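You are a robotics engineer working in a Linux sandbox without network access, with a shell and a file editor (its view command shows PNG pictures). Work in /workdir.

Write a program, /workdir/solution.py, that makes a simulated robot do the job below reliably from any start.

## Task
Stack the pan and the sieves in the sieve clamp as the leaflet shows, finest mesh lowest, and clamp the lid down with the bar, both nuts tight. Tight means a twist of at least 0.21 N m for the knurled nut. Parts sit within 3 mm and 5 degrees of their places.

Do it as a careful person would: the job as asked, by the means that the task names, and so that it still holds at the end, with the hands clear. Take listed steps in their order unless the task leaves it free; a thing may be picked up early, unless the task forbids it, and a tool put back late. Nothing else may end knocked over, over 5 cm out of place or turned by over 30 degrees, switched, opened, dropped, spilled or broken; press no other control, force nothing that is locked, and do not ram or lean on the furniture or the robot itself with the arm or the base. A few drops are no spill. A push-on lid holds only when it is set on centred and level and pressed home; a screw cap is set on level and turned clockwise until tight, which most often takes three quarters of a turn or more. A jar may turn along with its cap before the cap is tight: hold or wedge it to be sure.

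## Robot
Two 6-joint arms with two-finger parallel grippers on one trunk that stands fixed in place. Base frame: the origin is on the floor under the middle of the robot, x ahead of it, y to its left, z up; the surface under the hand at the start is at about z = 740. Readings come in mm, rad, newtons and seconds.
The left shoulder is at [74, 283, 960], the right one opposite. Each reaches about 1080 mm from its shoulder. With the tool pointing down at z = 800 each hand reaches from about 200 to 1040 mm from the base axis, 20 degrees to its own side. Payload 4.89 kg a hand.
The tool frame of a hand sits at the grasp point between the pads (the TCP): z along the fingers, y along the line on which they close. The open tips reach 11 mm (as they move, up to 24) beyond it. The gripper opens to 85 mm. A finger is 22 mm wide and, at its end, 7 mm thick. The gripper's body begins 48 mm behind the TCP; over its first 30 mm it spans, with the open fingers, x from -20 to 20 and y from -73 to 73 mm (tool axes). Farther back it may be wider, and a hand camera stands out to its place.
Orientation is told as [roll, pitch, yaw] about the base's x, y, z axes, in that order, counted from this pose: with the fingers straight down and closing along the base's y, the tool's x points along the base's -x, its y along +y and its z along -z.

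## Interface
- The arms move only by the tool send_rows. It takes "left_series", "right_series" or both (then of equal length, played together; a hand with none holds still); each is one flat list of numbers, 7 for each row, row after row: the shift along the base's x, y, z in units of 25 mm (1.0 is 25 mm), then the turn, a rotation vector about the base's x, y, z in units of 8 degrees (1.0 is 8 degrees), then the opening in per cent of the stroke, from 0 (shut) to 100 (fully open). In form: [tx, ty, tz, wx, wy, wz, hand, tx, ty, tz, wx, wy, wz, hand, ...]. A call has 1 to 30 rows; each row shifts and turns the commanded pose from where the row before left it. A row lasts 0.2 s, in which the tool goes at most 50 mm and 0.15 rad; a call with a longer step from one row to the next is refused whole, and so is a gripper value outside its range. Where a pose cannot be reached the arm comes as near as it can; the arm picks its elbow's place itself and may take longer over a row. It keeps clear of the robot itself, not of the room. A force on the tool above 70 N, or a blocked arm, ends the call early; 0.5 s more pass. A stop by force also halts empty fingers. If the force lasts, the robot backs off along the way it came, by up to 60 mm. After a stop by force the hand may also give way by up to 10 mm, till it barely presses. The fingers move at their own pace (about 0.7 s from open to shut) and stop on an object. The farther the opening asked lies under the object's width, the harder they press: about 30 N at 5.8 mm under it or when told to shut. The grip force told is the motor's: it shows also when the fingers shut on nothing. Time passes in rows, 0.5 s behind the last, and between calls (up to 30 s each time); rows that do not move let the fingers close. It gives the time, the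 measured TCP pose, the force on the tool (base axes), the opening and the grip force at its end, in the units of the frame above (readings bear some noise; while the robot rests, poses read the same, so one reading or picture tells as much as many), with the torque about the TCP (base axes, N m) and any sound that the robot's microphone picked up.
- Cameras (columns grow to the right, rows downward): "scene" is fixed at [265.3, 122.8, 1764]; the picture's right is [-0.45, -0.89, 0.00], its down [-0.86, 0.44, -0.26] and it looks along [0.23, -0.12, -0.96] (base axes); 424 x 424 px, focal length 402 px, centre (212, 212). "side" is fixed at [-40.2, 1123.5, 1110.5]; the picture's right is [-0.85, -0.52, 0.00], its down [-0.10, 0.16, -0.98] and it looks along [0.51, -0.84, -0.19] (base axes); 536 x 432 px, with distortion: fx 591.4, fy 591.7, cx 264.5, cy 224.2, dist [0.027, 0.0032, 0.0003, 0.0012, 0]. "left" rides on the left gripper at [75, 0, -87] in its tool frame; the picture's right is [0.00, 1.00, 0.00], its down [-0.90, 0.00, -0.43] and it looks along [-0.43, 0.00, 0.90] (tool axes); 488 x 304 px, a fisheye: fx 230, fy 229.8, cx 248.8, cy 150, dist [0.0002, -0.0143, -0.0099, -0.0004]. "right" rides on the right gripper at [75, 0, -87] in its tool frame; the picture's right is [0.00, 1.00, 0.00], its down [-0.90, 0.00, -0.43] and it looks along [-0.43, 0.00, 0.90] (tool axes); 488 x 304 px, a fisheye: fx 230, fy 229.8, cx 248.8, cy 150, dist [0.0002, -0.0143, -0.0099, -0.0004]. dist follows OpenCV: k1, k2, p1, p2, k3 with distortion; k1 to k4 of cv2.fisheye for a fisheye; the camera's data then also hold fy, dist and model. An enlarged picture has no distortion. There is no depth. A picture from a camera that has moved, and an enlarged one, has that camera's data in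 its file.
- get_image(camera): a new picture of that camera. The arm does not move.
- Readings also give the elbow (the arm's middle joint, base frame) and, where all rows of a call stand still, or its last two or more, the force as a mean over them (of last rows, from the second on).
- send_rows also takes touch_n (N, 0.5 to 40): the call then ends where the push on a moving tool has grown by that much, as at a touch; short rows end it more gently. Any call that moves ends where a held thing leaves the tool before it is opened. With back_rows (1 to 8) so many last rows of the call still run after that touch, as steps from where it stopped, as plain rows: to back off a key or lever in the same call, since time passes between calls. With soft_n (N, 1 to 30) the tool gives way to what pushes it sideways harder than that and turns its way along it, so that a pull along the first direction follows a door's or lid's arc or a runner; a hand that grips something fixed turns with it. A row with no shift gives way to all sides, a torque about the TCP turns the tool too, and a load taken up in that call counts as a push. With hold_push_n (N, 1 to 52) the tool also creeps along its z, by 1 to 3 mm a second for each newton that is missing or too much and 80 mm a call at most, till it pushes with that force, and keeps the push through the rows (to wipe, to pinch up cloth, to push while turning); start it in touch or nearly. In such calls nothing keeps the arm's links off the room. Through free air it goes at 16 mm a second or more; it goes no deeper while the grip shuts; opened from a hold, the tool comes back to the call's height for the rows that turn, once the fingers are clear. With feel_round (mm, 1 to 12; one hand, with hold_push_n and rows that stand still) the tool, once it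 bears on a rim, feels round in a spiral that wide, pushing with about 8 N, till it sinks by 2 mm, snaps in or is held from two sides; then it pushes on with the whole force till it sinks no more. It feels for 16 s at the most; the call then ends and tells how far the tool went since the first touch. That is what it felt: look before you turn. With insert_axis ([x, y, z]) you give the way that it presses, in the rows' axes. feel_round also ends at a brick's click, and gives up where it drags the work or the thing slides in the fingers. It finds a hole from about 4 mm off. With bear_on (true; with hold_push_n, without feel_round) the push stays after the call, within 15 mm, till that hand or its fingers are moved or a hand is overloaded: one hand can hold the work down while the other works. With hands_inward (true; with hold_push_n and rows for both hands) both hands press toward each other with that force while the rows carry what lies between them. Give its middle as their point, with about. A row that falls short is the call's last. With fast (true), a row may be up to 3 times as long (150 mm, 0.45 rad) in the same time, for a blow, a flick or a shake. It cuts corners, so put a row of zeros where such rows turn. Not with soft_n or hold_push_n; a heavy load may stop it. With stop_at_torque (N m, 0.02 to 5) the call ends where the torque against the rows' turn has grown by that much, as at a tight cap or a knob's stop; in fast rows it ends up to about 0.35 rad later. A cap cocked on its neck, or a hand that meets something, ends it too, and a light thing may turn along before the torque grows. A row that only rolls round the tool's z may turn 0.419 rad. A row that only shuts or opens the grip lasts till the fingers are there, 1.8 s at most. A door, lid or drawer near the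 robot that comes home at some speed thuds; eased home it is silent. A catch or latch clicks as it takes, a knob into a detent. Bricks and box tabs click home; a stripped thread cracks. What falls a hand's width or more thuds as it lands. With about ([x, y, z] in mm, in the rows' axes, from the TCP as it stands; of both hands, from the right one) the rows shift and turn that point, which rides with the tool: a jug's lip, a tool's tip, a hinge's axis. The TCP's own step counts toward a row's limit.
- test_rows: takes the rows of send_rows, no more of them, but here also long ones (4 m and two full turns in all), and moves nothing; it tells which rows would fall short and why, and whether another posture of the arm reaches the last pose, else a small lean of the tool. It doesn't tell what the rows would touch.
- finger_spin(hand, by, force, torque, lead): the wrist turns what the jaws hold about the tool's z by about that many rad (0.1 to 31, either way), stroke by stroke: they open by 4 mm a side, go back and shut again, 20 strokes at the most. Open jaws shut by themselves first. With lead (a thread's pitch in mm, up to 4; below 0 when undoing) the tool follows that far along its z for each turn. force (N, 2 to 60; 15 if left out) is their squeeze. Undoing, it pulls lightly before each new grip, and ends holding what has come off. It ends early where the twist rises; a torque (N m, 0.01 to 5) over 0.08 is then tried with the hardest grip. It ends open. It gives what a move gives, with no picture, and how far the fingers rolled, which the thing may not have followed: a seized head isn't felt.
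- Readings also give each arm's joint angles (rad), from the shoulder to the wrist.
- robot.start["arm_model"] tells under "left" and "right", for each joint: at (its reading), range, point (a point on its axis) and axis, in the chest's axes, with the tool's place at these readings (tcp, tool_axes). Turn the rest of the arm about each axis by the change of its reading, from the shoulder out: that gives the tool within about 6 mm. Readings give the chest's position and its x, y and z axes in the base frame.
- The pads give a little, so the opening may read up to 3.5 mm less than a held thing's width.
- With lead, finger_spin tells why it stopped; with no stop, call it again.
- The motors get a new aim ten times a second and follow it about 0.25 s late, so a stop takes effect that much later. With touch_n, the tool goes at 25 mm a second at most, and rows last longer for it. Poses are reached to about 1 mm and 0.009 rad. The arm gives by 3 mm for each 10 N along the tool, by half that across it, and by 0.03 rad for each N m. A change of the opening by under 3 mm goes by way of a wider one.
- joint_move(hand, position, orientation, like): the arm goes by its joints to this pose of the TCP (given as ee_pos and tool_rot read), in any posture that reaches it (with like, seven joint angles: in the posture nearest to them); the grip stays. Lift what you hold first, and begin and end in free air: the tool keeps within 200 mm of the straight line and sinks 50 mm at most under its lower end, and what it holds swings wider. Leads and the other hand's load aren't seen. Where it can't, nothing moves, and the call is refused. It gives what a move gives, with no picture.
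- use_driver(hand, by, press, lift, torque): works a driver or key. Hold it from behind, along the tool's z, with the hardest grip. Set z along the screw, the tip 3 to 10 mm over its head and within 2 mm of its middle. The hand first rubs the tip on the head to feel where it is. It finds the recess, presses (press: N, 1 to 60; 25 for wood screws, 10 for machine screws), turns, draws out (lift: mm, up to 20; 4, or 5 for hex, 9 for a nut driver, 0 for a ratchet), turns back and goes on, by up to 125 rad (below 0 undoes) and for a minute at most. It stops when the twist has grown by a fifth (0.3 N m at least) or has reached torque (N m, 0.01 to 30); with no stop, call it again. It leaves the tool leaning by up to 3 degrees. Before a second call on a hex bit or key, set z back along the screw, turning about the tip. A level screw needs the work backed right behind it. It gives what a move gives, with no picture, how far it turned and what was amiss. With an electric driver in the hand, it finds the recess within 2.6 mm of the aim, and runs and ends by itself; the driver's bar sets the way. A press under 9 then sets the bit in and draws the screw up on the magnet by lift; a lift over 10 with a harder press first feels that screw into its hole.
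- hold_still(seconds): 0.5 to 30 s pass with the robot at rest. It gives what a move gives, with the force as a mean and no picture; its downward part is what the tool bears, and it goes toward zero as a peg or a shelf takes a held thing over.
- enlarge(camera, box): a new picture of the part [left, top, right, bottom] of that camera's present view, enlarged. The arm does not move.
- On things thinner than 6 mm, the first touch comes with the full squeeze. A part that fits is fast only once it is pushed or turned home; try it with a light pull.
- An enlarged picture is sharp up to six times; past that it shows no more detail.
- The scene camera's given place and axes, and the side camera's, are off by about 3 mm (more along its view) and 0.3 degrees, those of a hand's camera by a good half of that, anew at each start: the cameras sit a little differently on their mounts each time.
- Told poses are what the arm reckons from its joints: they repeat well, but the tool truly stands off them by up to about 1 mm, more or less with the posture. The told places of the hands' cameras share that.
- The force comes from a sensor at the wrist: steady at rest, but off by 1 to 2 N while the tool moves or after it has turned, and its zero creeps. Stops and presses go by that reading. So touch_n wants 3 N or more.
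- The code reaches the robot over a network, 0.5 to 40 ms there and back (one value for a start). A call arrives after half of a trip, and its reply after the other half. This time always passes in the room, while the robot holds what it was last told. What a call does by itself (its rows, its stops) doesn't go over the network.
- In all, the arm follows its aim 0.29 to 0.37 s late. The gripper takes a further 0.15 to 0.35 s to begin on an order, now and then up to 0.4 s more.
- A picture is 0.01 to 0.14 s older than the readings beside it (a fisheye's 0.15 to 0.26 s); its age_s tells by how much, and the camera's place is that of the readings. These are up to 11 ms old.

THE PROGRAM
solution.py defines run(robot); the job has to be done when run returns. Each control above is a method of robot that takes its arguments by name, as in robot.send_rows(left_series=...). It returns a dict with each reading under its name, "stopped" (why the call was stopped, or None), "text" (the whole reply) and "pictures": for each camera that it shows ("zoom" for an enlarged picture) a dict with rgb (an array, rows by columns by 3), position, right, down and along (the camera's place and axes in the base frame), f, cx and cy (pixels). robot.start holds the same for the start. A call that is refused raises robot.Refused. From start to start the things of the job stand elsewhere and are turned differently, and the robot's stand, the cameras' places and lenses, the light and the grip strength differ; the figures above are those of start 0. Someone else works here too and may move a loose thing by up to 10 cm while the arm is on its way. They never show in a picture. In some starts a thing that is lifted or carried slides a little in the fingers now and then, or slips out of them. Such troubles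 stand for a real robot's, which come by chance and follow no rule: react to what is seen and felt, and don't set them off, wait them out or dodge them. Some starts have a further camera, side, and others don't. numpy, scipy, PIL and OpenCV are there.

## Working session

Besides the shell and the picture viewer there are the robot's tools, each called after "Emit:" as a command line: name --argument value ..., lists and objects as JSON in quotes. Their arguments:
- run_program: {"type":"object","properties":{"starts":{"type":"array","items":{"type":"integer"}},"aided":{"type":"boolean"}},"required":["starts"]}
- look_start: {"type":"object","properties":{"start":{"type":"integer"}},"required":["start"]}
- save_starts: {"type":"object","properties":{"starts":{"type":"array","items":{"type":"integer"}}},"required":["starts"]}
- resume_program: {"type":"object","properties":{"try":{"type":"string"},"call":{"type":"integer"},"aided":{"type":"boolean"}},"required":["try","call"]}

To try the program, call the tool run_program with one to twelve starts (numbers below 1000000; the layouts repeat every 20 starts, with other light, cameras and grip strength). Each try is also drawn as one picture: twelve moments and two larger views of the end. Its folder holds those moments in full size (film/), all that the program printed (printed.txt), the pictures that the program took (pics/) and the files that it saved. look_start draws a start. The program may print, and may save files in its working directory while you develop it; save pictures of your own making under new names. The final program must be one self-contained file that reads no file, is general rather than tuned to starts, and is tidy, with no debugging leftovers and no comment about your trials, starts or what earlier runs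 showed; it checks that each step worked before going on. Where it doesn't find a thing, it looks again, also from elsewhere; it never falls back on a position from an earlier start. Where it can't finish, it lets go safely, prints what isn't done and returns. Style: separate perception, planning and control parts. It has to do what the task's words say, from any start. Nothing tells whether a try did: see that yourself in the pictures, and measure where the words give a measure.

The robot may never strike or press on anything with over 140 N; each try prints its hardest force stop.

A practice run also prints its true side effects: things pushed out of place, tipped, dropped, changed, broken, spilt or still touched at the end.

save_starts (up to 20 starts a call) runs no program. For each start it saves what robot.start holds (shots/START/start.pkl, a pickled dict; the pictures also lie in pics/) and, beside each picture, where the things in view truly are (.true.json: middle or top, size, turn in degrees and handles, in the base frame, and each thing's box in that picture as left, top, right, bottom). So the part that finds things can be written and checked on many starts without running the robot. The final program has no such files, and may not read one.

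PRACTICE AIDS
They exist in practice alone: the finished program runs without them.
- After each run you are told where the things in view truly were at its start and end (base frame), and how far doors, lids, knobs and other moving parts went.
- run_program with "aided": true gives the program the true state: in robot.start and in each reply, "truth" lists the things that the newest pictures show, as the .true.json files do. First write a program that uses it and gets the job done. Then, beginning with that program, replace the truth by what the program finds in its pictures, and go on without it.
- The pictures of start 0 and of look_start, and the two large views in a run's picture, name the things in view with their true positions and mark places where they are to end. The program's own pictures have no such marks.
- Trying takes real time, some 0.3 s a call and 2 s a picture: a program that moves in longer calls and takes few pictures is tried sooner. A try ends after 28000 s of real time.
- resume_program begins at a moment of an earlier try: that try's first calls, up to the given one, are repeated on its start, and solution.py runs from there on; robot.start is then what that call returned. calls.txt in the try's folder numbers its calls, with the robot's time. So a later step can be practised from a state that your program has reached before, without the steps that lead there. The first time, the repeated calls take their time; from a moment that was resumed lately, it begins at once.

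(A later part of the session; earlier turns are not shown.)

```bash
cd /workdir && cat src/30_fit.py src/40_survey.py
```

```text
# ======================================================================================
# Perception: fitting shapes to pictures
# ======================================================================================

def sample(image, uv):
    """Image values at sub-pixel places uv (..., 2)."""
    flat = uv.reshape(-1, 2).astype(np.float32)
    grid = np.zeros((-(-len(flat) // 512) * 512, 2), np.float32)
    grid[:len(flat)] = flat
    values = cv2.remap(image, grid.reshape(-1, 512, 2), None, cv2.INTER_LINEAR)
    return values.reshape(len(grid), -1)[:len(flat)].reshape(uv.shape[:-1] + image.shape[2:])


def blur(image, sigma):
    return cv2.GaussianBlur(image, (0, 0), sigma)


def edge_field(tone):
    """The edge direction at each pixel, as a vector at twice its angle whose length tends to one."""
    gx, gy = (cv2.Sobel(tone, cv2.CV_32F, dx, dy) / 8 for dx, dy in ((1, 0), (0, 1)))
    xx, yy, xy = (gx * gx).sum(2), (gy * gy).sum(2), (gx * gy).sum(2)
    energy = xx + yy
    floor = max(8 * np.median(energy[energy > 0]), 0.02 ** 2)
    return np.dstack([xx - yy, 2 * xy]) / (energy + floor)[..., None]


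def told_camera(picture):
    axes = np.column_stack([picture[name] for name in ("right", "down", "along")])
    return Frame(np.array(picture["position"], float), Rotation.from_matrix(axes).as_matrix())


class View:
    """A picture with its camera. `blockers` are the (shape, frame) pairs that may hide things in it."""

    def __init__(self, picture, camera=None, blockers=()):
        self.rgb = picture["rgb"]
        self.camera = camera or told_camera(picture)
        self.focal = np.array([picture["f"], picture.get("fy", picture["f"])])
        self.centre = np.array([picture["cx"], picture["cy"]]) - 0.5
        self.fisheye = picture["dist"] if picture.get("model") == "fisheye" else None
        self.size = np.array(self.rgb.shape[1::-1])
        self.blockers = list(blockers)
        self.smooth = blur(self.rgb.astype(np.float32) + 25, 0.8)
        self.tone = np.log(self.smooth)
        self.field = edge_field(self.tone)

    def within(self, frame):
        """This view in the axes of a frame."""
        view = copy.copy(self)
        view.camera = frame.inverse() @ self.camera
        view.blockers = [(shape, frame.inverse() @ place) for shape, place in self.blockers]
        return view

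    def project(self, points):
        local = self.camera.to_local(points)
        flat = local[..., :2] / np.maximum(local[..., 2:], 1e-3)
        if self.fisheye is not None:
            radius = np.maximum(np.linalg.norm(flat, axis=-1, keepdims=True), 1e-9)
            angle = np.minimum(np.arctan(radius), 1.3)
            flat = flat / radius * angle * np.polyval([*self.fisheye[::-1], 1], angle ** 2)
        return self.centre + self.focal * flat

    def scale(self, point):
        """Pixels to the millimetre at this point."""
        return self.focal[0] / max(self.camera.to_local(point)[2], 1.0)

    def shows(self, points, border=3):
        uv = self.project(points)
        seen = ((uv > border) & (uv < self.size - 1 - border)).all(1)
        for shape, frame in self.blockers:
            seen &= ~shape.hides(frame.to_local(points), frame.to_local(self.camera.p), 1.0)
        return seen

    def edges(self, shape, frame, border=3):
        """The shape's visible edge points in world axes, and the edges' normals in the picture."""
        points, ways = shape.edges(frame.to_local(self.camera.p))
        points, ways = frame.to_world(points), ways @ frame.R.T
        seen = self.shows(points, border)
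        points, ways = points[seen], ways[seen]
        along = unit(self.project(points + 0.1 * ways) - self.project(points))
        return points, along[:, ::-1] * [1, -1]


@dataclass
class Fit:
    frame: Frame
    support: float   # the share of the visible edge points at which the pictures have an edge
    count: int       # how many edge points were visible

    def good(self, support=0.65, count=30):
        return self.support >= support and self.count >= count


def leeway(xy=0.0, z=0.0, tilt=0.0, yaw=0.0):
    """How far a pose may be off: shifts along x, y, z and turns about them."""
    return np.array([xy, xy, z, tilt, tilt, yaw], float)


def edge_scores(shape, frame, views, steps, softness):
    """How well the edges match the pictures for each of many small steps from this frame."""
    total, count = np.zeros(len(steps)), 0
    turns = turn(steps[:, 3:])
    for view in views:
        points, normals = view.edges(shape, frame, -np.abs(steps[:, :3]).max() * view.scale(frame.p))
        stride = max(1, len(points) // 160)
        points, normals = points[::stride], normals[::stride]
        if len(points):
            moved = frame.p + steps[:, None, :3] + (points - frame.p) @ turns.transpose(0, 2, 1)
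            soft = blur(view.field, max(0.7, softness * view.scale(frame.p)))
            doubled = np.stack([normals[:, 0] ** 2 - normals[:, 1] ** 2, 2 * normals.prod(1)], 1)
            total += (sample(soft, view.project(moved)) * doubled).sum((1, 2))
            count += len(points)
    return total / max(count, 1)


def search(shape, frame, views, spread, rng):
    """The best match within the spread about a frame, by random steps that narrow down."""
    lever = np.array([1, 1, 1, *[np.linalg.norm(shape.edges(UP * 500)[0], axis=1).mean()] * 3])
    steps = rng.uniform(-1, 1, (1500 if spread.max() < 30 else 12000, 6)) * spread
    for softness in np.geomspace(max(1.6, spread.max() / 50), 0.3, 6):
        steps[0] = 0
        best = steps[np.argsort(-edge_scores(shape, frame, views, steps, softness))[:20]]
        frame = frame.nudged(best[0])
        jitter = np.minimum(spread / 2, 1.3 * softness / lever)
        steps = (best - best[0])[rng.integers(len(best), size=400)] + rng.normal(size=(400, 6)) * jitter
    return frame


def edge_offsets(view, uv, normals, reach):
    """For each point, how far along its normal the likeliest edge lies (pixels), and how clear it is."""
    offsets = np.arange(-np.ceil(reach) - 2, np.ceil(reach) + 2.1, 0.5)
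    line = uv[:, None] + offsets[:, None] * normals[:, None]
    along = (normals[:, ::-1] * [1, -1])[:, None]
    profile = np.mean([sample(view.smooth, line + k * along) for k in (-2, -1, 0, 1, 2)], 0)
    slope = np.linalg.norm((profile[:, 2:] - profile[:, :-2]) / profile.mean(1, keepdims=True), axis=2)
    before, middle, after = slope[:, :-2], slope[:, 1:-1], slope[:, 2:]
    offsets = offsets[2:-2]
    clear = np.where((middle >= before) & (middle > after), middle / (middle + 0.03), 0)
    rows, best = np.arange(len(uv)), (clear * np.exp(-2 * (offsets / reach) ** 2)).argmax(1)
    a, b, c = before[rows, best], middle[rows, best], after[rows, best]
    fine = np.clip(0.25 * (a - c) / np.minimum(a - 2 * b + c, -1e-9), -0.25, 0.25)
    return offsets[best] + fine, clear[rows, best]


def refine(shape, frame, views, expected, spread):
    """Robust least squares on the distances to the nearest edges, weakly drawn to the expected frame."""
    free = spread > 0
    probes = np.diag([0.1] * 3 + [0.001] * 3)[free]
    support = np.zeros(0)
    for reach in (2.0, 1.5, 1.2, 0.9, 0.7, 0.7, 0.7):
        rates, errors, weights, matches = [], [], [], []
        for view in views:
            points, normals = view.edges(shape, frame)
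            if not len(points):
                continue
            uv, scale = view.project(points), view.scale(frame.p)
            pixels = max(reach * scale, 2.5 * reach)
            offset, clear = edge_offsets(view, uv, normals, pixels)
            local = frame.to_local(points)
            rates.append(np.stack([((view.project(frame.nudged(probe).to_world(local)) - uv) * normals).sum(1)
                                   / probe.sum() for probe in probes], 1))
            errors.append(offset)
            weights.append(clear ** 2 * np.maximum(1 - (offset / pixels) ** 2, 0) ** 2)
            matches.append((np.abs(offset) < max(0.5 * scale, 1.2)) & (clear > 0.3))
        if not rates:
            break
        rates, errors, weights, support = map(np.concatenate, (rates, errors, weights, matches))
        prior = 4 / spread[free] ** 2
        step = np.zeros(6)
        step[free] = np.linalg.solve(rates.T @ (rates * weights[:, None]) + np.diag(prior),
                                     rates.T @ (weights * errors) + prior * frame.step_to(expected)[free])
        frame = frame.nudged(step)
    return Fit(frame, support.mean() if len(support) else 0.0, len(support))


def fit_shape(shape, frame, views, spread, tries=2):
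    """Where the shape stands, within about the spread of this frame."""
    rng = np.random.default_rng(0)
    starts = [frame] + [search(shape, frame, views, spread, rng) for _ in range(tries)]
    fits = [refine(shape, start, views, frame, spread) for start in starts]
    return max(fits, key=lambda fit: fit.support + 0.04 * (fit is fits[0]))



# ======================================================================================
# Perception: finding the things on the table
# ======================================================================================

class Plan:
    """The edges that some views show on a level plane, on a grid whose rows run along x."""

    def __init__(self, views, low, high, z, cell=2.0):
        self.cell = cell
        self.points = np.stack(np.broadcast_arrays(
            np.arange(low[0], high[0], cell)[:, None], np.arange(low[1], high[1], cell), z), -1)
        self.field = np.zeros((*self.points.shape[:2], 2), np.float32)
        coarse, cover = self.points[::3, ::3], np.zeros(self.points.shape[:2], np.float32)
        for view in views:
            seen = view.shows(coarse.reshape(-1, 3)).reshape(coarse.shape[:2]).astype(np.uint8)
            seen = cv2.resize(cv2.erode(seen, np.ones((2, 2))), self.field.shape[1::-1]) > 0
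            if seen.any():
                box = tuple(slice(index.min(), index.max() + 1) for index in seen.nonzero())
                pixels = cell * view.scale(self.points[seen].mean(0))
                tone = sample(blur(view.tone, 0.3 * pixels), view.project(self.points[box]))
                self.field[box] += edge_field(tone) * seen[box][..., None]
                cover += seen
        self.field = blur(self.field / np.maximum(cover, 1)[..., None], 0.7)

    def match(self, shape, yaw):
        """For each cell, how well the shape's edges are met with the shape standing there."""
        points, ways = (values @ turn(UP * yaw).T for values in shape.edges(UP * 1e4))
        level = np.abs(ways[:, 2]) < 0.5
        cells, ways = np.round(points[level, :2] / self.cell).astype(int), ways[level]
        half = np.abs(cells).max(0)
        kernel = np.zeros((*(2 * half + 1), 2), np.float32)
        doubled = np.stack([ways[:, 0] ** 2 - ways[:, 1] ** 2, -2 * ways[:, 0] * ways[:, 1]], 1)
        np.add.at(kernel, tuple((cells + half).T), doubled / len(cells))
        return sum(cv2.filter2D(self.field[..., i], -1, kernel[..., i], borderType=cv2.BORDER_CONSTANT)
                   for i in (0, 1))

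    def candidates(self, shape, yaws, apart, count):
        """The best matches as (score, frame), no two of them nearer than `apart`."""
        scores = np.array([self.match(shape, yaw) for yaw in yaws])
        best, found = scores.max(0), []
        for _ in range(count):
            i, j = np.unravel_index(best.argmax(), best.shape)
            found.append((best[i, j], Frame.upright(*self.points[i, j], yaws[scores[:, i, j].argmax()])))
            cv2.circle(best, (int(j), int(i)), int(apart / self.cell), -1, -1)
        return found


def colour_of(kind, frame, views):
    """A thing's log colour against the grey of its surroundings, or None if it is not in view."""
    points, readings = frame.to_world(kind.patches), []
    for view in views:
        seen = points[view.shows(points)]
        if len(seen):
            grey = np.percentile(view.tone[::8, ::8].reshape(-1, 3), 70, axis=0)
            readings.append(sample(view.tone, view.project(seen)) - grey)
    return np.median(np.vstack(readings), 0) if readings else None


def colour_mismatch(name, colour):
    """How unlike this thing's colour a reading is; 0.4 lies between the two nearest sieves."""
    if colour is None:
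        return 9.0
    red, green, blue = colour
    chroma = np.array([red - green, (red + green - 2 * blue) / np.sqrt(3), 0])
    chroma = unit(chroma) * np.clip((np.linalg.norm(chroma) - 0.1) / 0.13, 0, 1)
    hue, brightness = COLOURS[name]
    expected = 0 if hue is None else heading(hue * DEG)
    return np.hypot(np.linalg.norm(chroma - expected), 0.5 * (colour.mean() - brightness))


def has_colour(name, frame, views):
    """Whether what stands there looks like this thing, and like no other of its kind."""
    colour = colour_of(KINDS[name], frame, views)
    best = min(colour_mismatch(other, colour) for other in KINDS if KINDS[other] is KINDS[name])
    return colour_mismatch(name, colour) <= min(best, 0.45)


def find_table(views):
    return Plan(views, (100, -1100), (1400, 1100), TABLE_Z, 4.0).candidates(TABLE, [0], 30, 1)[0][1]


def find_leaflet(view, table):
    back = table @ Frame(np.array([205.0, 0, 2]), LEAFLET_LEAN)
    fit = fit_shape(LEAFLET, back, [view], np.array([90, 330, 1, 0, 0, 0.14]))
    return fit.frame if fit.good(0.7, 100) else None


def find_things(names, views, table, taken):
    """The frames of those of the named things that the views show, away from the taken places."""
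    found = {}
    for kind in dict.fromkeys(KINDS[name] for name in names):
        wanted = [name for name in names if KINDS[name] is kind]
        ground = TABLE_Z + (TRAY_FLOOR / 2 if wanted[0] in PARTS else 0)
        plan = Plan(views, table.p - TABLE_HALF, table.p + TABLE_HALF, ground + kind.height)
        yaws = np.arange(-kind.period / 2, kind.period / 2, 4.5 / kind.radius) if kind.period else [0.0]
        places = [] if kind is TRAY_KIND else [*taken, *(frame.p for frame in found.values())]
        spread = leeway(xy=12, yaw=0.05 * bool(kind.period))
        fits = [fit_shape(kind.shape, frame, views, spread, tries=1)
                for score, frame in plan.candidates(kind.shape, yaws, min(kind.radius, 60), len(wanted) + 9)
                if score > kind.least_support - 0.1 and all(np.hypot(*(frame.p - p)[:2]) > min(0.6 * kind.radius, 30) for p in places)]
        fits = [fit for fit in fits if fit.good(kind.least_support, 20)]
        colours = [colour_of(kind, fit.frame, views) for fit in fits]
        mismatch = np.array([[colour_mismatch(name, colour) for colour in colours] for name in wanted])
        cost = np.where(mismatch < 0.35, mismatch - [fit.support for fit in fits], 9)
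        found.update({wanted[i]: fits[j].frame for i, j in zip(*linear_sum_assignment(cost)) if cost[i, j] < 9})
    return found


def turned_to_labels(frame, view):
    """A sieve's frame turned so that its white labels lie on its y axis; unchanged if its wall is hidden."""
    spokes = ring(1.0, 0.0, 360)
    wall = frame.to_world([38.2 * spokes - UP * depth for depth in (2, 6, 7.5, 10, 12.5, 15, 16, 19.5)])
    facing = (spokes * unit(frame.to_local(view.camera.p) * [1, 1, 0] - 38 * spokes)).sum(1)
    weight = np.clip(facing - 0.2, 0, 0.5) * view.shows(wall[0]) * view.shows(wall[-1])
    if weight.sum() < 15:
        return frame
    whiteness = sample(view.tone, view.project(wall)).min(2)
    contrast = np.sort(whiteness[1:-1], 0)[-2] - whiteness[[0, -1]].min(0)
    angles, yaws = np.arange(360) * DEG, np.arange(-90, 90) * DEG
    labelled = np.abs(wrap(angles - yaws[:, None] - np.pi / 2, np.pi)) < LABEL_SPAN / 2
    score = labelled @ (weight * np.clip((contrast - 0.25) / 0.1, -1, 1))
    return frame.spun(yaws[np.argmax(score - np.abs(yaws))])
```

```bash
cd /workdir && cat src/50_planning.py
```

```text
# ======================================================================================
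# Planning
# ======================================================================================

class Bench:
    """What is known of the table, which stands in a corner of the room, and of the things on it."""

    def __init__(self, table):
        self.table = table
        self.leaflet = None
        self.frames = {}    # the loose things whose places are known
        self.surveyed = {}  # those known only from the scene camera, as it saw them
        self.stacked = []   # the parts that are in the clamp

    def note(self, name, frame):
        """Enter a place measured from near by. It also tells how far the scene camera is off there."""
        if name in self.surveyed:
            error = (frame.p - self.surveyed.pop(name).p) * [1, 1, 0]
            self.frames.update({other: seen.shifted(error) for other, seen in self.surveyed.items()})
        self.frames[name] = frame

    def seat(self, name):
        return self.frames["clamp"] @ SEATS[name]

    def is_seated(self, name):
        """Whether a part lies on its seat; a nut may be anywhere along the thread."""
        error = self.seat(name).inverse() @ self.frames[name]
        if name in NUTS:
            return np.linalg.norm(error.p + UP * NUT_TRAVEL / 2) < 8 and error.tilt < 8 * DEG
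        return np.linalg.norm(error.p) < 3 and error.tilt < 4 * DEG

    def rod_tip(self, point):
        """The frame at the tip of the rod that is nearer to this point."""
        side = np.sign(self.frames["clamp"].to_local(point)[0]) or 1
        return self.frames["clamp"] @ Frame.upright(side * ROD_X, 0, ROD_HEIGHT)

    def loaded_clamp(self):
        """The clamp's shape with what is in it."""
        load = [replace(solid, z0=solid.z0 + SEATS[name].p[2], z1=solid.z1 + SEATS[name].p[2],
                        x=SEATS[name].p[0]) for name in self.stacked for solid in KINDS[name].shape.solids]
        return replace(CLAMP, solids=CLAMP.solids + load)

    def shape(self, name):
        return self.loaded_clamp() if name == "clamp" else KINDS[name].shape

    def blockers(self, but):
        """The tall things that may hide others in a picture."""
        tall = [(LEAFLET, self.leaflet)] if self.leaflet else []
        if "clamp" in self.frames and but != "clamp":
            tall.append((self.loaded_clamp(), self.frames["clamp"]))
        return tall

    def obstacles(self, but=()):
        """(solid, frame, weight): a distance from the solid counts that many times."""
        far, side, _ = TABLE_HALF
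        found = [(Solid((far, side), -40, 0), self.table, 8),
                 (Solid((500, 3000), -740, 2000, x=far + 490), self.table, 1),
                 (Solid((3000, 500), -740, 2000, y=-side - 497), self.table, 1)]
        if self.leaflet:
            found.append((LEAFLET_BULK, self.leaflet, 0.7))
        else:
            found.append((Solid((120, side), 0, 270, x=far - 120), self.table, 1))
        if "clamp" not in self.frames:
            found.append((Solid((far - 110, side), 0, 215, x=110), self.table, 1))
        for name, frame in self.frames.items():
            if name in TRAYS:
                floor, *rims = TRAY.solids
                found += [(floor, frame, 8)] + [(rim, frame, 1) for rim in rims]
            elif name not in but:
                found += [(solid, frame, 1) for solid in self.shape(name).solids]
        return found

    def travel_obstacles(self):
        """The obstacles, and the layer over the table in which a loose thing may lie unnoticed."""
        return self.obstacles() + [(Solid(TABLE_HALF[:2], 0, 36), self.table, 2)]

    def free_spots(self, kind):
        """Points of the bare table with room for a thing of this kind and the fingers round it."""
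        room = kind.radius + 45
        axes = (np.arange(-half + room, half - room, 30) for half in TABLE_HALF[:2])
        spots = self.table.to_world([(x, y, 0) for x, y in itertools.product(*axes)])
        gaps = [solid.distance(frame.to_local(spots)) for solid, frame, _ in self.obstacles()[1:]]
        return spots[np.min(gaps, 0) > room]


def gripper_balls(opening):
    """Balls (x, y, z, radius) that fill the gripper, in its own frame."""
    tip, pad = -tip_reach(opening), opening / 2
    balls = [(0, 0, 85, 38), (0, 0, 125, 40), (0, 0, 165, 40), (0, 0, 205, 42),
             (-81, 0, 100, 22), (-52, 0, 110, 18), (38, 0, 100, 22)]
    for side in (-1, 1):
        balls += [(x, side * (pad + 3.5), tip + z, 3.5) for x, z in ((-7.5, 6), (0, 3.5), (7.5, 6))]
        balls += [(x, side * (pad + 6.5), tip + z, 7) for x in (-4.5, 4.5) for z in (13, 24, 35)]
        balls += [(0, side * (pad + 16), tip + 52, 15), (0, side * 60, 58, 16), (0, side * 55, 82, 18)]
        balls += [(x, side * (pad / 2 + 10), tip + 62, 13) for x in (-8, 8)]
    return np.array(balls, float)


def closing_balls(kind):
    """Balls that fill what the gripper sweeps as it shuts on a thing, and a margin inside its pads."""
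    shut = gripper_balls(kind.width)
    inside = shut - np.outer(np.sign(shut[:, 1]), [0, 7, 0, 0])
    return np.vstack([gripper_balls(kind.opening), shut, inside[inside[:, 3] < 4]])


def load_balls(kind, hold):
    """Balls that stand for a held thing."""
    points = hold.to_world(kind.shape.edges(-UP * 1e4)[0][::4])
    return np.column_stack([points, np.full(len(points), 5.0)])


class Arm:
    """The kinematics of one arm, with its elbow up."""
    STRETCH_MARGIN, FOLD_LIMIT, ROLL_LIMIT = 8.0, 2.75, 2.95

    def __init__(self, model, chest):
        base, shoulder, _, elbow, first, second, _ = chest.to_world(model["point"])
        to_tcp, across = chest.to_world(model["tcp"]) - second, chest.R @ model["axis"][1]
        self.base = base
        self.shoulder_offset, self.forearm_offset, self.tool_offset = ([shoulder, first, second] - base) @ across
        self.upper = np.linalg.norm(np.cross(elbow - shoulder, across))
        self.fore = np.linalg.norm(np.cross(first - elbow, across))
        self.wrist = abs(to_tcp @ chest.R @ model["axis"][5])
        self.tool = np.sqrt(to_tcp @ to_tcp - self.wrist ** 2)

    def azimuth(self, wrists):
        d = wrists - self.base
        reach = np.maximum(np.hypot(d[..., 0], d[..., 1]), abs(self.tool_offset))
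        return np.arctan2(d[..., 1], d[..., 0]) - np.arcsin(self.tool_offset / reach)

    def unwound_yaw(self, pose):
        """The pose's yaw, in the turn in which the wrist's roll can take it."""
        azimuth = self.azimuth(pose.raised(self.tool).p)
        return azimuth + wrap(pose.yaw - azimuth)

    def posture(self, p, R):
        """For each of many poses, whether it can be reached, and balls that fill the arm there."""
        wrist = p + self.tool * R[:, :, 2]
        azimuth = self.azimuth(wrist)
        radial = np.stack([np.cos(azimuth), np.sin(azimuth), 0 * azimuth], 1)
        across = np.cross(UP, radial)
        outward = unit(np.cross(across, R[:, :, 2]))
        second = wrist - self.wrist * outward
        first = second + (self.forearm_offset - self.tool_offset) * across
        out, up = ((first - self.base) * radial).sum(1), first[:, 2] - self.base[2]
        span = np.hypot(out, up)
        fold = np.arccos(np.clip((span ** 2 - self.upper ** 2 - self.fore ** 2) / (2 * self.upper * self.fore), -1, 1))
        lift = np.arctan2(up, out) + np.arctan2(self.fore * np.sin(fold), self.upper + self.fore * np.cos(fold))
        link = self.upper * (np.cos(lift)[:, None] * radial + np.sin(lift)[:, None] * UP)
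        elbow = self.base + link + self.forearm_offset * across
        roll = np.arctan2((R[:, :, 1] * outward).sum(1), (R[:, :, 0] * outward).sum(1))
        reachable = ((span < self.upper + self.fore - self.STRETCH_MARGIN) & (fold < self.FOLD_LIMIT)
                     & (np.abs(roll) < self.ROLL_LIMIT) & (out > 40))
        outboard = -np.sign(self.tool_offset) * across
        balls = [(elbow + (first - elbow) * share, 45) for share in np.linspace(0.15, 0.9, 6)]
        balls += [(elbow + 5 * outboard, 62), (first + 10 * outboard, 45), ((first + second) / 2, 45),
                  (second - 15 * outward, 48), (second + 45 * outward, 45), (wrist + 12 * R[:, :, 2], 48)]
        return reachable, np.stack([np.column_stack([c, np.full(len(p), r)]) for c, r in balls], 1)

    def sweep(self, start, goal, stride=15.0, swing=0.15):
        """Positions and orientations along the way from one pose to another, both included."""
        a, b = (np.array([*pose.p, *lean_to(pose.axis)[:2], self.unwound_yaw(pose)]) for pose in (start, goal))
        count = int(max(np.linalg.norm((b - a)[:3]) / stride, np.linalg.norm((b - a)[3:]) / swing)) + 2
        way = np.linspace(a, b, count)
        return way[:, :3], turn(way[:, 3:] * [1, 1, 0]) @ turn(way[:, 3:] * UP)


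OUT_OF_REACH = -1e4


class Planner:
    """Judges poses and ways for one arm, with the gripper and its load given as balls."""
    AMPLE = 30.0

    def __init__(self, arm, body, obstacles):
        self.arm, self.body, self.obstacles = arm, body, obstacles

    def clearances(self, p, R):
        """The room round the arm at each pose, up to what is ample; far below zero out of reach."""
        reachable, arm = self.arm.posture(p, R)
        if not reachable.all():
            return np.where(reachable, 0.0, OUT_OF_REACH)
        centres = np.concatenate([p[:, None] + self.body[:, :3] @ R.transpose(0, 2, 1), arm[..., :3]], 1)
        radii = np.concatenate([self.body[:, 3], arm[0, :, 3]])
        middles = centres.mean(0)
        extents = np.linalg.norm(centres - middles, axis=2).max(0) + radii
        room = np.full(len(p), self.AMPLE)
        for solid, frame, weight in self.obstacles:
            near = (solid.distance(frame.to_local(middles)) - extents) * weight < self.AMPLE
            if near.any():
                gaps = solid.distance(frame.to_local(centres[:, near])) - radii[near]
                room = np.minimum(room, weight * gaps.min(1))
        return room

    def clearance(self, start, goal=None):
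        """The least room at a pose, or on the straight way between two."""
        return self.clearances(*self.arm.sweep(start, goal or start)).min()

    def detours(self, pose):
        """Poses over this one, and drawn in toward the arm's base, by which it may be left or reached."""
        inward = unit((self.arm.base - pose.p) * [1, 1, 0])
        heights = [pose.p[2]] + [z for z in TABLE_Z + np.array([120, 180, 235, 275, 320]) if z > pose.p[2] + 15]
        poses = [pose.shifted(UP * (z - pose.p[2]) + inward * pull) for z in heights for pull in (0, 90, 220)]
        return poses + [Frame.upright(*(pose.p + inward * 150), pose.yaw)] * bool(pose.tilt > 0.1)

    def route(self, start, goal):
        """The corners of a short and roomy way from start to goal, or None."""
        rooms = [self.clearance(start), self.clearance(goal)]
        least = min([5.0] + [room for room in rooms if room > OUT_OF_REACH]) - 1
        if rooms[1] < 0:
            return None

        def cost(a, b):
            p, R = self.arm.sweep(a, b)
            room = self.clearances(p[1:], R[1:])
            if room.min() < least:
                return np.inf
            return np.linalg.norm(b.p - a.p) + 0.5 * ((self.AMPLE - room) ** 2).sum()

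        exits = [(cost(start, via) if i else 0, via) for i, via in enumerate(self.detours(start))]
        entries = [(cost(via, goal) if i else 0, via) for i, via in enumerate(self.detours(goal))]
        pairs = [(out + into, np.linalg.norm(b.p - a.p), a, b) for out, a in exits for into, b in entries]
        best, corners = np.inf, None
        for ends, distance, a, b in sorted(pairs, key=lambda pair: pair[0] + pair[1]):
            if ends + distance >= best:
                break
            total = ends + cost(a, b)
            if total < best:
                best, corners = total, [a, b, goal]
        return corners


APPROACH = 45.0       # the straight way in to a grasp or down to the table
DRAG_OVERLAP = 10.0   # by which the fingers are narrower than a part that they press on


def grasp_holds(kind, lean=0.0, depth=None):
    """The frames that a thing may have in the hand, the hand leaning about the pads' line."""
    depth = (depth or kind.grip_depths[0]) - 6 * abs(np.sin(lean))
    grasp = Frame(-UP * depth, turn([0, lean, 0])).raised(tip_reach(kind.width))
    yaws = (0, np.pi) if kind.period else np.arange(36) * 10 * DEG
    return [grasp.inverse().spun(yaw) for yaw in yaws]


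def entry_over(bench, name, pose):
    """The pose over a placing pose at which the part clears the rods."""
    gap = 35 if name in NUTS else 14
    return pose.shifted(UP * (ROD_HEIGHT + gap + KINDS[name].height - SEATS[name].p[2]))


def best_placing(bench, arm, name, hold):
    """(clearance, pose) of the hand that puts a part, held like this, on its seat; None if it can't."""
    kind = KINDS[name]
    if hold.tilt > (kind.tilt_noise if name in NUTS else 16 * DEG):
        return None
    body = np.vstack([gripper_balls(kind.width), gripper_balls(kind.opening)])
    obstacles = bench.obstacles(but=[name, "clamp"])
    if kind is SIEVE_KIND:
        obstacles += [(solid, bench.frames["clamp"], 1) for solid in RODS]
    planner = Planner(arm, body, obstacles)
    options = []
    for yaw in (0, np.pi) if kind in (SIEVE_KIND, BAR_KIND) else np.arange(8) * np.pi / 4:
        pose = bench.seat(name).spun(yaw) @ hold.inverse()
        room = planner.clearance(entry_over(bench, name, pose), pose)
        twist = abs(arm.unwound_yaw(pose) - arm.azimuth(pose.p))
        if room > 6:
            options.append((room - twist, pose))
    return max(options, key=lambda option: option[0], default=None)


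def best_grasp(bench, arm, name, avoid=()):
    """(merit, hold) of the arm's best grasp of a loose part, or None.

    A grasp from which the part can go straight to its seat is worth more than any other.
    Grasps within 25 degrees of the poses to avoid are passed over.
    """
    kind, frame = KINDS[name], bench.frames[name]
    planner = Planner(arm, closing_balls(kind), bench.obstacles(but=[name]))
    for lean in np.array([0, 10, 20, 30]) * DEG:
        options = []
        for hold, shallow in ((hold, depth != kind.grip_depths[0]) for depth in kind.grip_depths
                              for way in {lean, -lean} for hold in grasp_holds(kind, way, depth)):
            pose = frame @ hold.inverse()
            if any(abs(wrap(pose.yaw - other.yaw, np.pi)) < 25 * DEG for other in avoid):
                continue
            room = planner.clearance(pose.raised(APPROACH), pose)
            if room > 0.5 and planner.clearance(pose, pose.shifted(UP * APPROACH)) > 0:
                twist = abs(arm.unwound_yaw(pose) - arm.azimuth(pose.p))
                hides_labels = kind is SIEVE_KIND and abs(wrap(hold.yaw, np.pi)) < 25 * DEG
                merit = 3 * min(room, 12) - twist - 20 * hides_labels - 15 * shallow
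                placing = best_placing(bench, arm, name, hold) if room > 1.5 else None
                options.append((merit + (50 + min(placing[0], 20) if placing else 0), hold))
        if options:
            merit, hold = max(options, key=lambda option: option[0])
            return merit - 100 * lean, hold
    return None


def best_drag(bench, arm, name, arms):
    """(pose, shift) by which the fingertips, pressed on a part, slide it to where it can be grasped."""
    kind, frame = KINDS[name], bench.frames[name]
    obstacles, opening = bench.obstacles(but=[name]), kind.width - DRAG_OVERLAP
    planner = Planner(arm, gripper_balls(opening), obstacles)
    top = frame.raised(max(solid.z1 for solid in kind.shape.solids) + tip_reach(opening))
    poses = [top.spun(hold.yaw).levelled() for hold in grasp_holds(kind)]
    flanks = load_balls(kind, frame.raised(3))[:, :3]

    def gap(shift):
        return min(weight * solid.distance(place.to_local(flanks + shift)).min() for solid, place, weight in obstacles)

    trial, least = copy.copy(bench), min(gap(0) - 0.5, 3)
    for distance in (20, 35, 55, 80):
        options = []
        for shift in ring(distance, 0, 16):
            if all(gap(share * shift) > least for share in np.linspace(0, 1, distance // 3)):
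                trial.frames = {**bench.frames, name: frame.shifted(shift)}
                grasps = [grasp[0] for other in arms if (grasp := best_grasp(trial, other, name))]
                room, pose = max(((min(planner.clearance(pose.raised(APPROACH), pose),
                                       planner.clearance(pose, pose.shifted(shift))), pose) for pose in poses),
                                 key=lambda option: option[0])
                if max(grasps, default=0) > 20 and room > 1:
                    options.append((max(grasps), pose, shift))
        if options:
            return max(options, key=lambda option: option[0])[1:]
    return None


def viewpoint(bench, arm, point):
    """A roomy pose from which the hand's camera looks obliquely at this point, or None."""
    planner = Planner(arm, gripper_balls(FULL_OPENING), bench.obstacles())
    options = []
    for height, back, twist in itertools.product((100, 170, 240), (70, 130), np.arange(-3, 4) * 0.7):
        yaw = arm.azimuth(point) + twist
        pose = Frame.upright(*(point + UP * height - back * heading(yaw)), yaw)
        eye = pose.to_world(CAMERA_PLACE)
        hidden = sum(shape.hides(frame.to_local(point + ring(40, 0, 12)), frame.to_local(eye), 0).mean()
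                     for shape, frame in bench.blockers(but=None))
        room = planner.clearance(pose)
        if room > 8 and back < height + 20:
            options.append((room - 0.1 * (height + back) - 2 * abs(twist) - 100 * hidden, pose))
    return max(options, key=lambda option: option[0], default=(0, None))[1]


def resting_pose(bench, arm, name, hold, arms):
    """The pose in which the hand sets a held part on the bare table, where it can be taken up well."""
    kind = KINDS[name]
    obstacles = bench.obstacles(but=[name])
    planner = Planner(arm, gripper_balls(kind.opening), obstacles)
    spots = bench.free_spots(kind)
    handy = bench.frames["clamp"].p - [180, 0, 0] if "clamp" in bench.frames else bench.table.p
    for spot in sorted(spots, key=lambda spot: np.linalg.norm(spot - handy)):
        upright = Frame.upright(*(spot + UP * 120))
        if all(Planner(other, gripper_balls(FULL_OPENING), obstacles).clearance(upright) > 20 for other in arms):
            for twist in (0, 0.8, -0.8, 1.6, -1.6):
                yaw = arm.azimuth(spot) + twist + hold.yaw
                pose = Frame.upright(*(spot + UP * kind.height), yaw) @ hold.inverse()
                if planner.clearance(pose.shifted(UP * APPROACH), pose) > 3:
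                    return pose
    return None
```

```bash
cd /workdir && cat src/60_hand.py ex/hooks.py
```

```text
# ======================================================================================
# Control: one hand
# ======================================================================================

class Setback(Exception):
    """A step did not work; it may be tried again."""


class Hand:
    """Moves one arm and takes its camera's pictures."""
    SETTLING_ROWS = 3

    def __init__(self, robot, side):
        start = robot.start
        self.robot, self.side, self.reading = robot, side, start
        chest = Frame(np.array(start["chest position"]), np.array(start["chest axes"]).T)
        self.arm = Arm(start["arm_model"][side], chest)
        self.rest = Frame.upright(250, 500, 900, -np.pi / 2) if side == "left" else Frame.upright(250, -286, 900, np.pi / 2)
        self.lens = View(start["pictures"][side])
        self.lens.camera = self.pose.inverse() @ self.lens.camera
        self.opening = FULL_OPENING
        self.load = None    # the name of the held part
        self.hold = None    # its frame in the hand

    @property
    def pose(self):
        angles = self.reading[self.side + "_tool_rot"]
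        return Frame(np.array(self.reading[self.side + "_ee_pos"]), Rotation.from_euler("xyz", angles).as_matrix())

    @property
    def width(self):
        return self.reading[self.side + "_width"]

    @property
    def held(self):
        return self.pose @ self.hold

    @property
    def eye(self):
        return self.pose.to_world(self.lens.camera.p)

    def body(self):
        balls = gripper_balls(self.width)
        return np.vstack([balls, load_balls(KINDS[self.load], self.hold)]) if self.load else balls

    def send(self, steps, **options):
        """Run steps of [shift, turn] as rows. Returns why the robot stopped early, if it did."""
        grip = 100 * self.opening / FULL_OPENING
        rows = [[*(step[:3] / 25), *(step[3:] / (8 * DEG)), grip] for step in steps]
        for first in range(0, len(rows), 30):
            series = [float(value) for row in rows[first:first + 30] for value in row]
            self.reading = self.robot.send_rows(**{self.side + "_series": series}, **options)
            if self.load and self.width < KINDS[self.load].width - 6:
                name, self.load = self.load, None
                raise Setback(f"the {name} left the fingers")
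            if self.reading["stopped"]:
                return self.reading["stopped"]
        return None

    def go(self, *corners, stride=40.0):
        """Go through these poses in straight lines, and come to rest at the last."""
        steps = []
        for start, goal in zip((self.pose, *corners), corners):
            p, R = self.arm.sweep(start, goal, stride, 0.13)
            turns = Rotation.from_matrix(R[1:] @ R[:-1].transpose(0, 2, 1)).as_rotvec()
            steps += [*np.hstack([np.diff(p, axis=0), turns]), np.zeros(6)]
        stopped = self.send(steps + [np.zeros(6)] * self.SETTLING_ROWS)
        if stopped:
            raise Setback(f"the {self.side} arm was stopped: {stopped}")

    def travel(self, goal, obstacles):
        """Go to a pose by a way that keeps off the obstacles."""
        for _ in range(3):
            corners = Planner(self.arm, self.body(), obstacles).route(self.pose, goal)
            if corners is None:
                raise Setback(f"the {self.side} arm has no free way")
            self.go(*corners)
            if self.is_at(goal):
                return
        raise Setback(f"the {self.side} arm fell short")

    def is_at(self, pose):
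        error = pose.inverse() @ self.pose
        return np.linalg.norm(error.p) < 4 and Rotation.from_matrix(error.R).magnitude() < 0.03

    def feel(self, shift, force):
        """Move slowly by this shift. Returns whether a touch ended the move."""
        count = int(np.linalg.norm(shift) / 4) + 1
        return bool(self.send([np.append(shift / count, [0, 0, 0])] * count + [np.zeros(6)], touch_n=force))

    def press(self, force, shift=(0, 0, 0), **options):
        """Push along the fingers with this force, while sliding by the shift."""
        count = max(5, int(np.linalg.norm(shift) / 3))
        self.send([np.append(shift, [0, 0, 0]) / count] * count, hold_push_n=force, **options)

    def set_opening(self, opening):
        changed = opening != self.opening or abs(opening - self.width) > 2
        self.opening, self.load = opening, None
        if changed:
            self.send([np.zeros(6)])

    def picture(self, box):
        reply = self.robot.enlarge(camera=self.side, box=[int(side) for side in box])
        return reply["pictures"]["zoom"]

    def look(self, points, radius, blockers=()):
        """An enlarged view of everything within this radius of the points."""
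        around = np.reshape(points, (-1, 1, 3)) + radius * np.vstack([ring(1, 0, 12), UP, -UP])
        uv = self.lens.project(self.pose.to_local(around.reshape(-1, 3)))
        half = np.clip(np.ptp(uv, axis=0).max() / 2, 41, self.lens.size.min() / 2 - 1)
        middle = np.clip((uv.min(0) + uv.max(0)) / 2, half, self.lens.size - half)
        blockers = [*blockers, (gripper_shape(self.width), self.pose)]
        return View(self.picture([*(middle - half), *(middle + half)]), self.pose @ self.lens.camera, blockers)

    def calibrate(self):
        """Find how the camera sits on the hand from how the open fingers appear in its picture."""
        self.set_opening(FULL_OPENING)
        view = self.look(self.pose.raised(20).p, 55)
        view.blockers = []
        fit = fit_shape(OPEN_FINGERS, self.pose, [view], leeway(xy=4, z=6, tilt=0.006, yaw=0.006))
        if fit.good(0.7):
            self.lens.camera = fit.frame.inverse() @ view.camera
        return fit.good(0.7)

    def spin(self, angle, torque=None):
        """Screw down what is between the fingers. Returns how far they rolled, and whether it is tight."""
        self.load, rolled = None, 0.0
        options = {"torque": torque} if torque else {}
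        while angle - rolled > 0.3:
            self.reading = self.robot.finger_spin(hand=self.side, by=float(min(angle - rolled, 30)),
                                                  lead=THREAD_PITCH, **options)
            self.opening, stopped = self.width, self.reading["stopped"] or ""
            rolled += self.reading.get("fingers rolled", 0.0)
            if "twist" in stopped:
                return rolled, True
            if stopped or self.reading.get("fingers rolled", 0.0) < 0.05:
                raise Setback(f"the nut could not be turned: {stopped}")
        return rolled, False




# ---------------- dev hooks ----------------
import pickle as _pk, time as _tm, traceback as _tb, sys as _sys
np.set_printoptions(precision=1, suppress=True, linewidth=220)
_LOG=[]; _PICS=[]; _ST={}
_fit0=fit_shape; _init0=View.__init__
def _name(shape): return next((k for k,v in globals().items() if v is shape),'CLAMP+')
def _init(self,picture,camera=None,blockers=()):
    _init0(self,picture,camera,blockers); self.idx=len(_PICS)
    _PICS.append({k:picture[k] for k in picture if k in('rgb','position','right','down','along','f','fy','cx','cy','model','dist')})
View.__init__=_init
def _pl(f): return (f.p.copy(),f.R.copy())
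def fit_shape(shape,frame,views,spread,tries=2):
    t=_tm.time(); r=_fit0(shape,frame,views,spread,tries); who=_sys._getframe(1).f_code.co_name
    if who not in('find_things','<listcomp>'):
        who+='<'+_sys._getframe(2).f_code.co_name
        _LOG.append(dict(who=who,shape=_name(shape),stacked=list(_ST['job'].bench.stacked) if hasattr(_ST.get('job'),'bench') else [],frame=_pl(frame),spread=spread.copy(),fit=_pl(r.frame),support=r.support,count=r.count,
            views=[(v.idx,_pl(v.camera),[(_name(s),[dict(vars(x)) for x in s.solids],_pl(f)) for s,f in v.blockers]) for v in views]))
        print(f'  fit#{len(_LOG)-1} {who} {_name(shape)} p{r.frame.p} d{r.frame.p-frame.p} tilt {r.frame.tilt/DEG:.1f} yaw {r.frame.yaw/DEG:.1f} sup {r.support:.2f}/{r.count} {_tm.time()-t:.1f}s')
    return r
def _wrap(cls,n,after=None):
    f=getattr(cls,n)
    def g(self,*a,**k):
        if after is None: print(f'{n}',*[getattr(x,'side',x) for x in a if isinstance(x,(str,Hand))],'real %.0f'%(_tm.time()-_ST['t0']))
        if cls is Job: _ST['job']=self
        r=f(self,*a,**k)
        if after: after(self,a,k,r)
        return r
    setattr(cls,n,g)
def _st(h):
    R=h.reading; return f"{h.side[0]} {h.pose.p} yaw {h.pose.yaw/DEG:.0f} tilt {h.pose.tilt/DEG:.1f} F{R[h.side+'_wrist_force']} w {h.width} t {R['time_s']} {(R['stopped'] or '')[:70]} {R.get('heard','')}"
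for _n in ('survey','search_table','pick','set_aside','insert','install','tighten','back_off','drag'):
    if hasattr(Job,_n): _wrap(Job,_n)
_wrap(Job,'take_in',lambda s,a,k,r:print('  known',{n[:7]:f.p[:2].round().tolist() for n,f in s.bench.frames.items()},'missing',s.missing()))
_wrap(Job,'measure_hold',lambda s,a,k,r:print('  hold',a[0].hold.p,'tilt %.1f yaw %.1f'%(a[0].hold.tilt/DEG,a[0].hold.yaw/DEG)))
_wrap(Job,'find_nut',lambda s,a,k,r:print('  gap %.1f'%r[1]))
_wrap(Job,'sight_seat',lambda s,a,k,r:print('  offset',r))
_wrap(Hand,'go',lambda s,a,k,r:print('    go',len(a),_st(s),'err',np.round(s.pose.p-a[-1].p,1)))
_wrap(Hand,'feel',lambda s,a,k,r:print('    feel',_st(s)))
_wrap(Hand,'press',lambda s,a,k,r:print('    press',k,_st(s),''))
_wrap(Hand,'set_opening',lambda s,a,k,r:print('    open',a[0],_st(s)))
_wrap(Hand,'spin',lambda s,a,k,r:print('    spin',a,r,_st(s)))
_work0=Job.work
_pic0=Hand.picture
def _picture(self,box):
    reply=self.robot.enlarge(camera=self.side,box=[int(side) for side in box]); _ST['truth']=reply.get('truth'); return reply['pictures']['zoom']
Hand.picture=_picture
def _nuts():
    T=_ST.get('truth') or []
    if isinstance(T,dict): T=T.get('things',T)
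    try: return [(t['centre'],t['yaw'],t['tilt']) for t in T if 'nut' in t['name'] or t['name']=='sieve clamp']
    except Exception: return str(T)[:300]
_wrap(Job,'find_nut',lambda s,a,k,r:print('TRUE',_nuts()) if _ST.get('truth') else None)
def _probe(job):
    _work0(job)
    if not PROBE: return
    hand=next(h for h in job.hands if not h.is_at(h.rest))
    for name,sgn in ((NUTS[0],-1),(NUTS[1],-1),(NUTS[0],1)):
        hold=grasp_holds(NUT_KIND,0.0)[0]; pl=best_placing(job.bench,hand.arm,name,hold)
        if not pl: continue
        pose=pl[1]; job.bring(hand,pose.raised(APPROACH-8)); nut,_=job.find_nut(hand,name); n0=_nuts()
        grasp=nut@(job.bench.seat(name).inverse()@pose); hand.go(grasp.raised(20),grasp); tq=[hand.reading[hand.side+'_torque'][2]]; hand.set_opening(0)
        tq.append(hand.reading[hand.side+'_torque'][2])
        for k in range(6):
            hand.send([np.array([0,0,0,0,0,sgn*0.015*(1+k)])]); tq.append(hand.reading[hand.side+'_torque'][2])
        g=hand.reading[hand.side+'_grasp_force']
        hand.set_opening(42); hand.go(hand.pose.raised(APPROACH)); job.find_nut(hand,name)
        print('PROBE',name,sgn,g,tq,n0,'->',_nuts())
PROBE=True
Job.work=_probe
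_run0=run
def run(robot):
    _ST['t0']=_tm.time()
    try: _run0(robot)
    except Exception: print(_tb.format_exc())
    finally:
        _pk.dump((_LOG,_PICS),open('log.pkl','wb')); print('END real %.0f cpu %.0f'%(_tm.time()-_ST['t0'],_tm.process_time())); print(' '*2400+'.')
```

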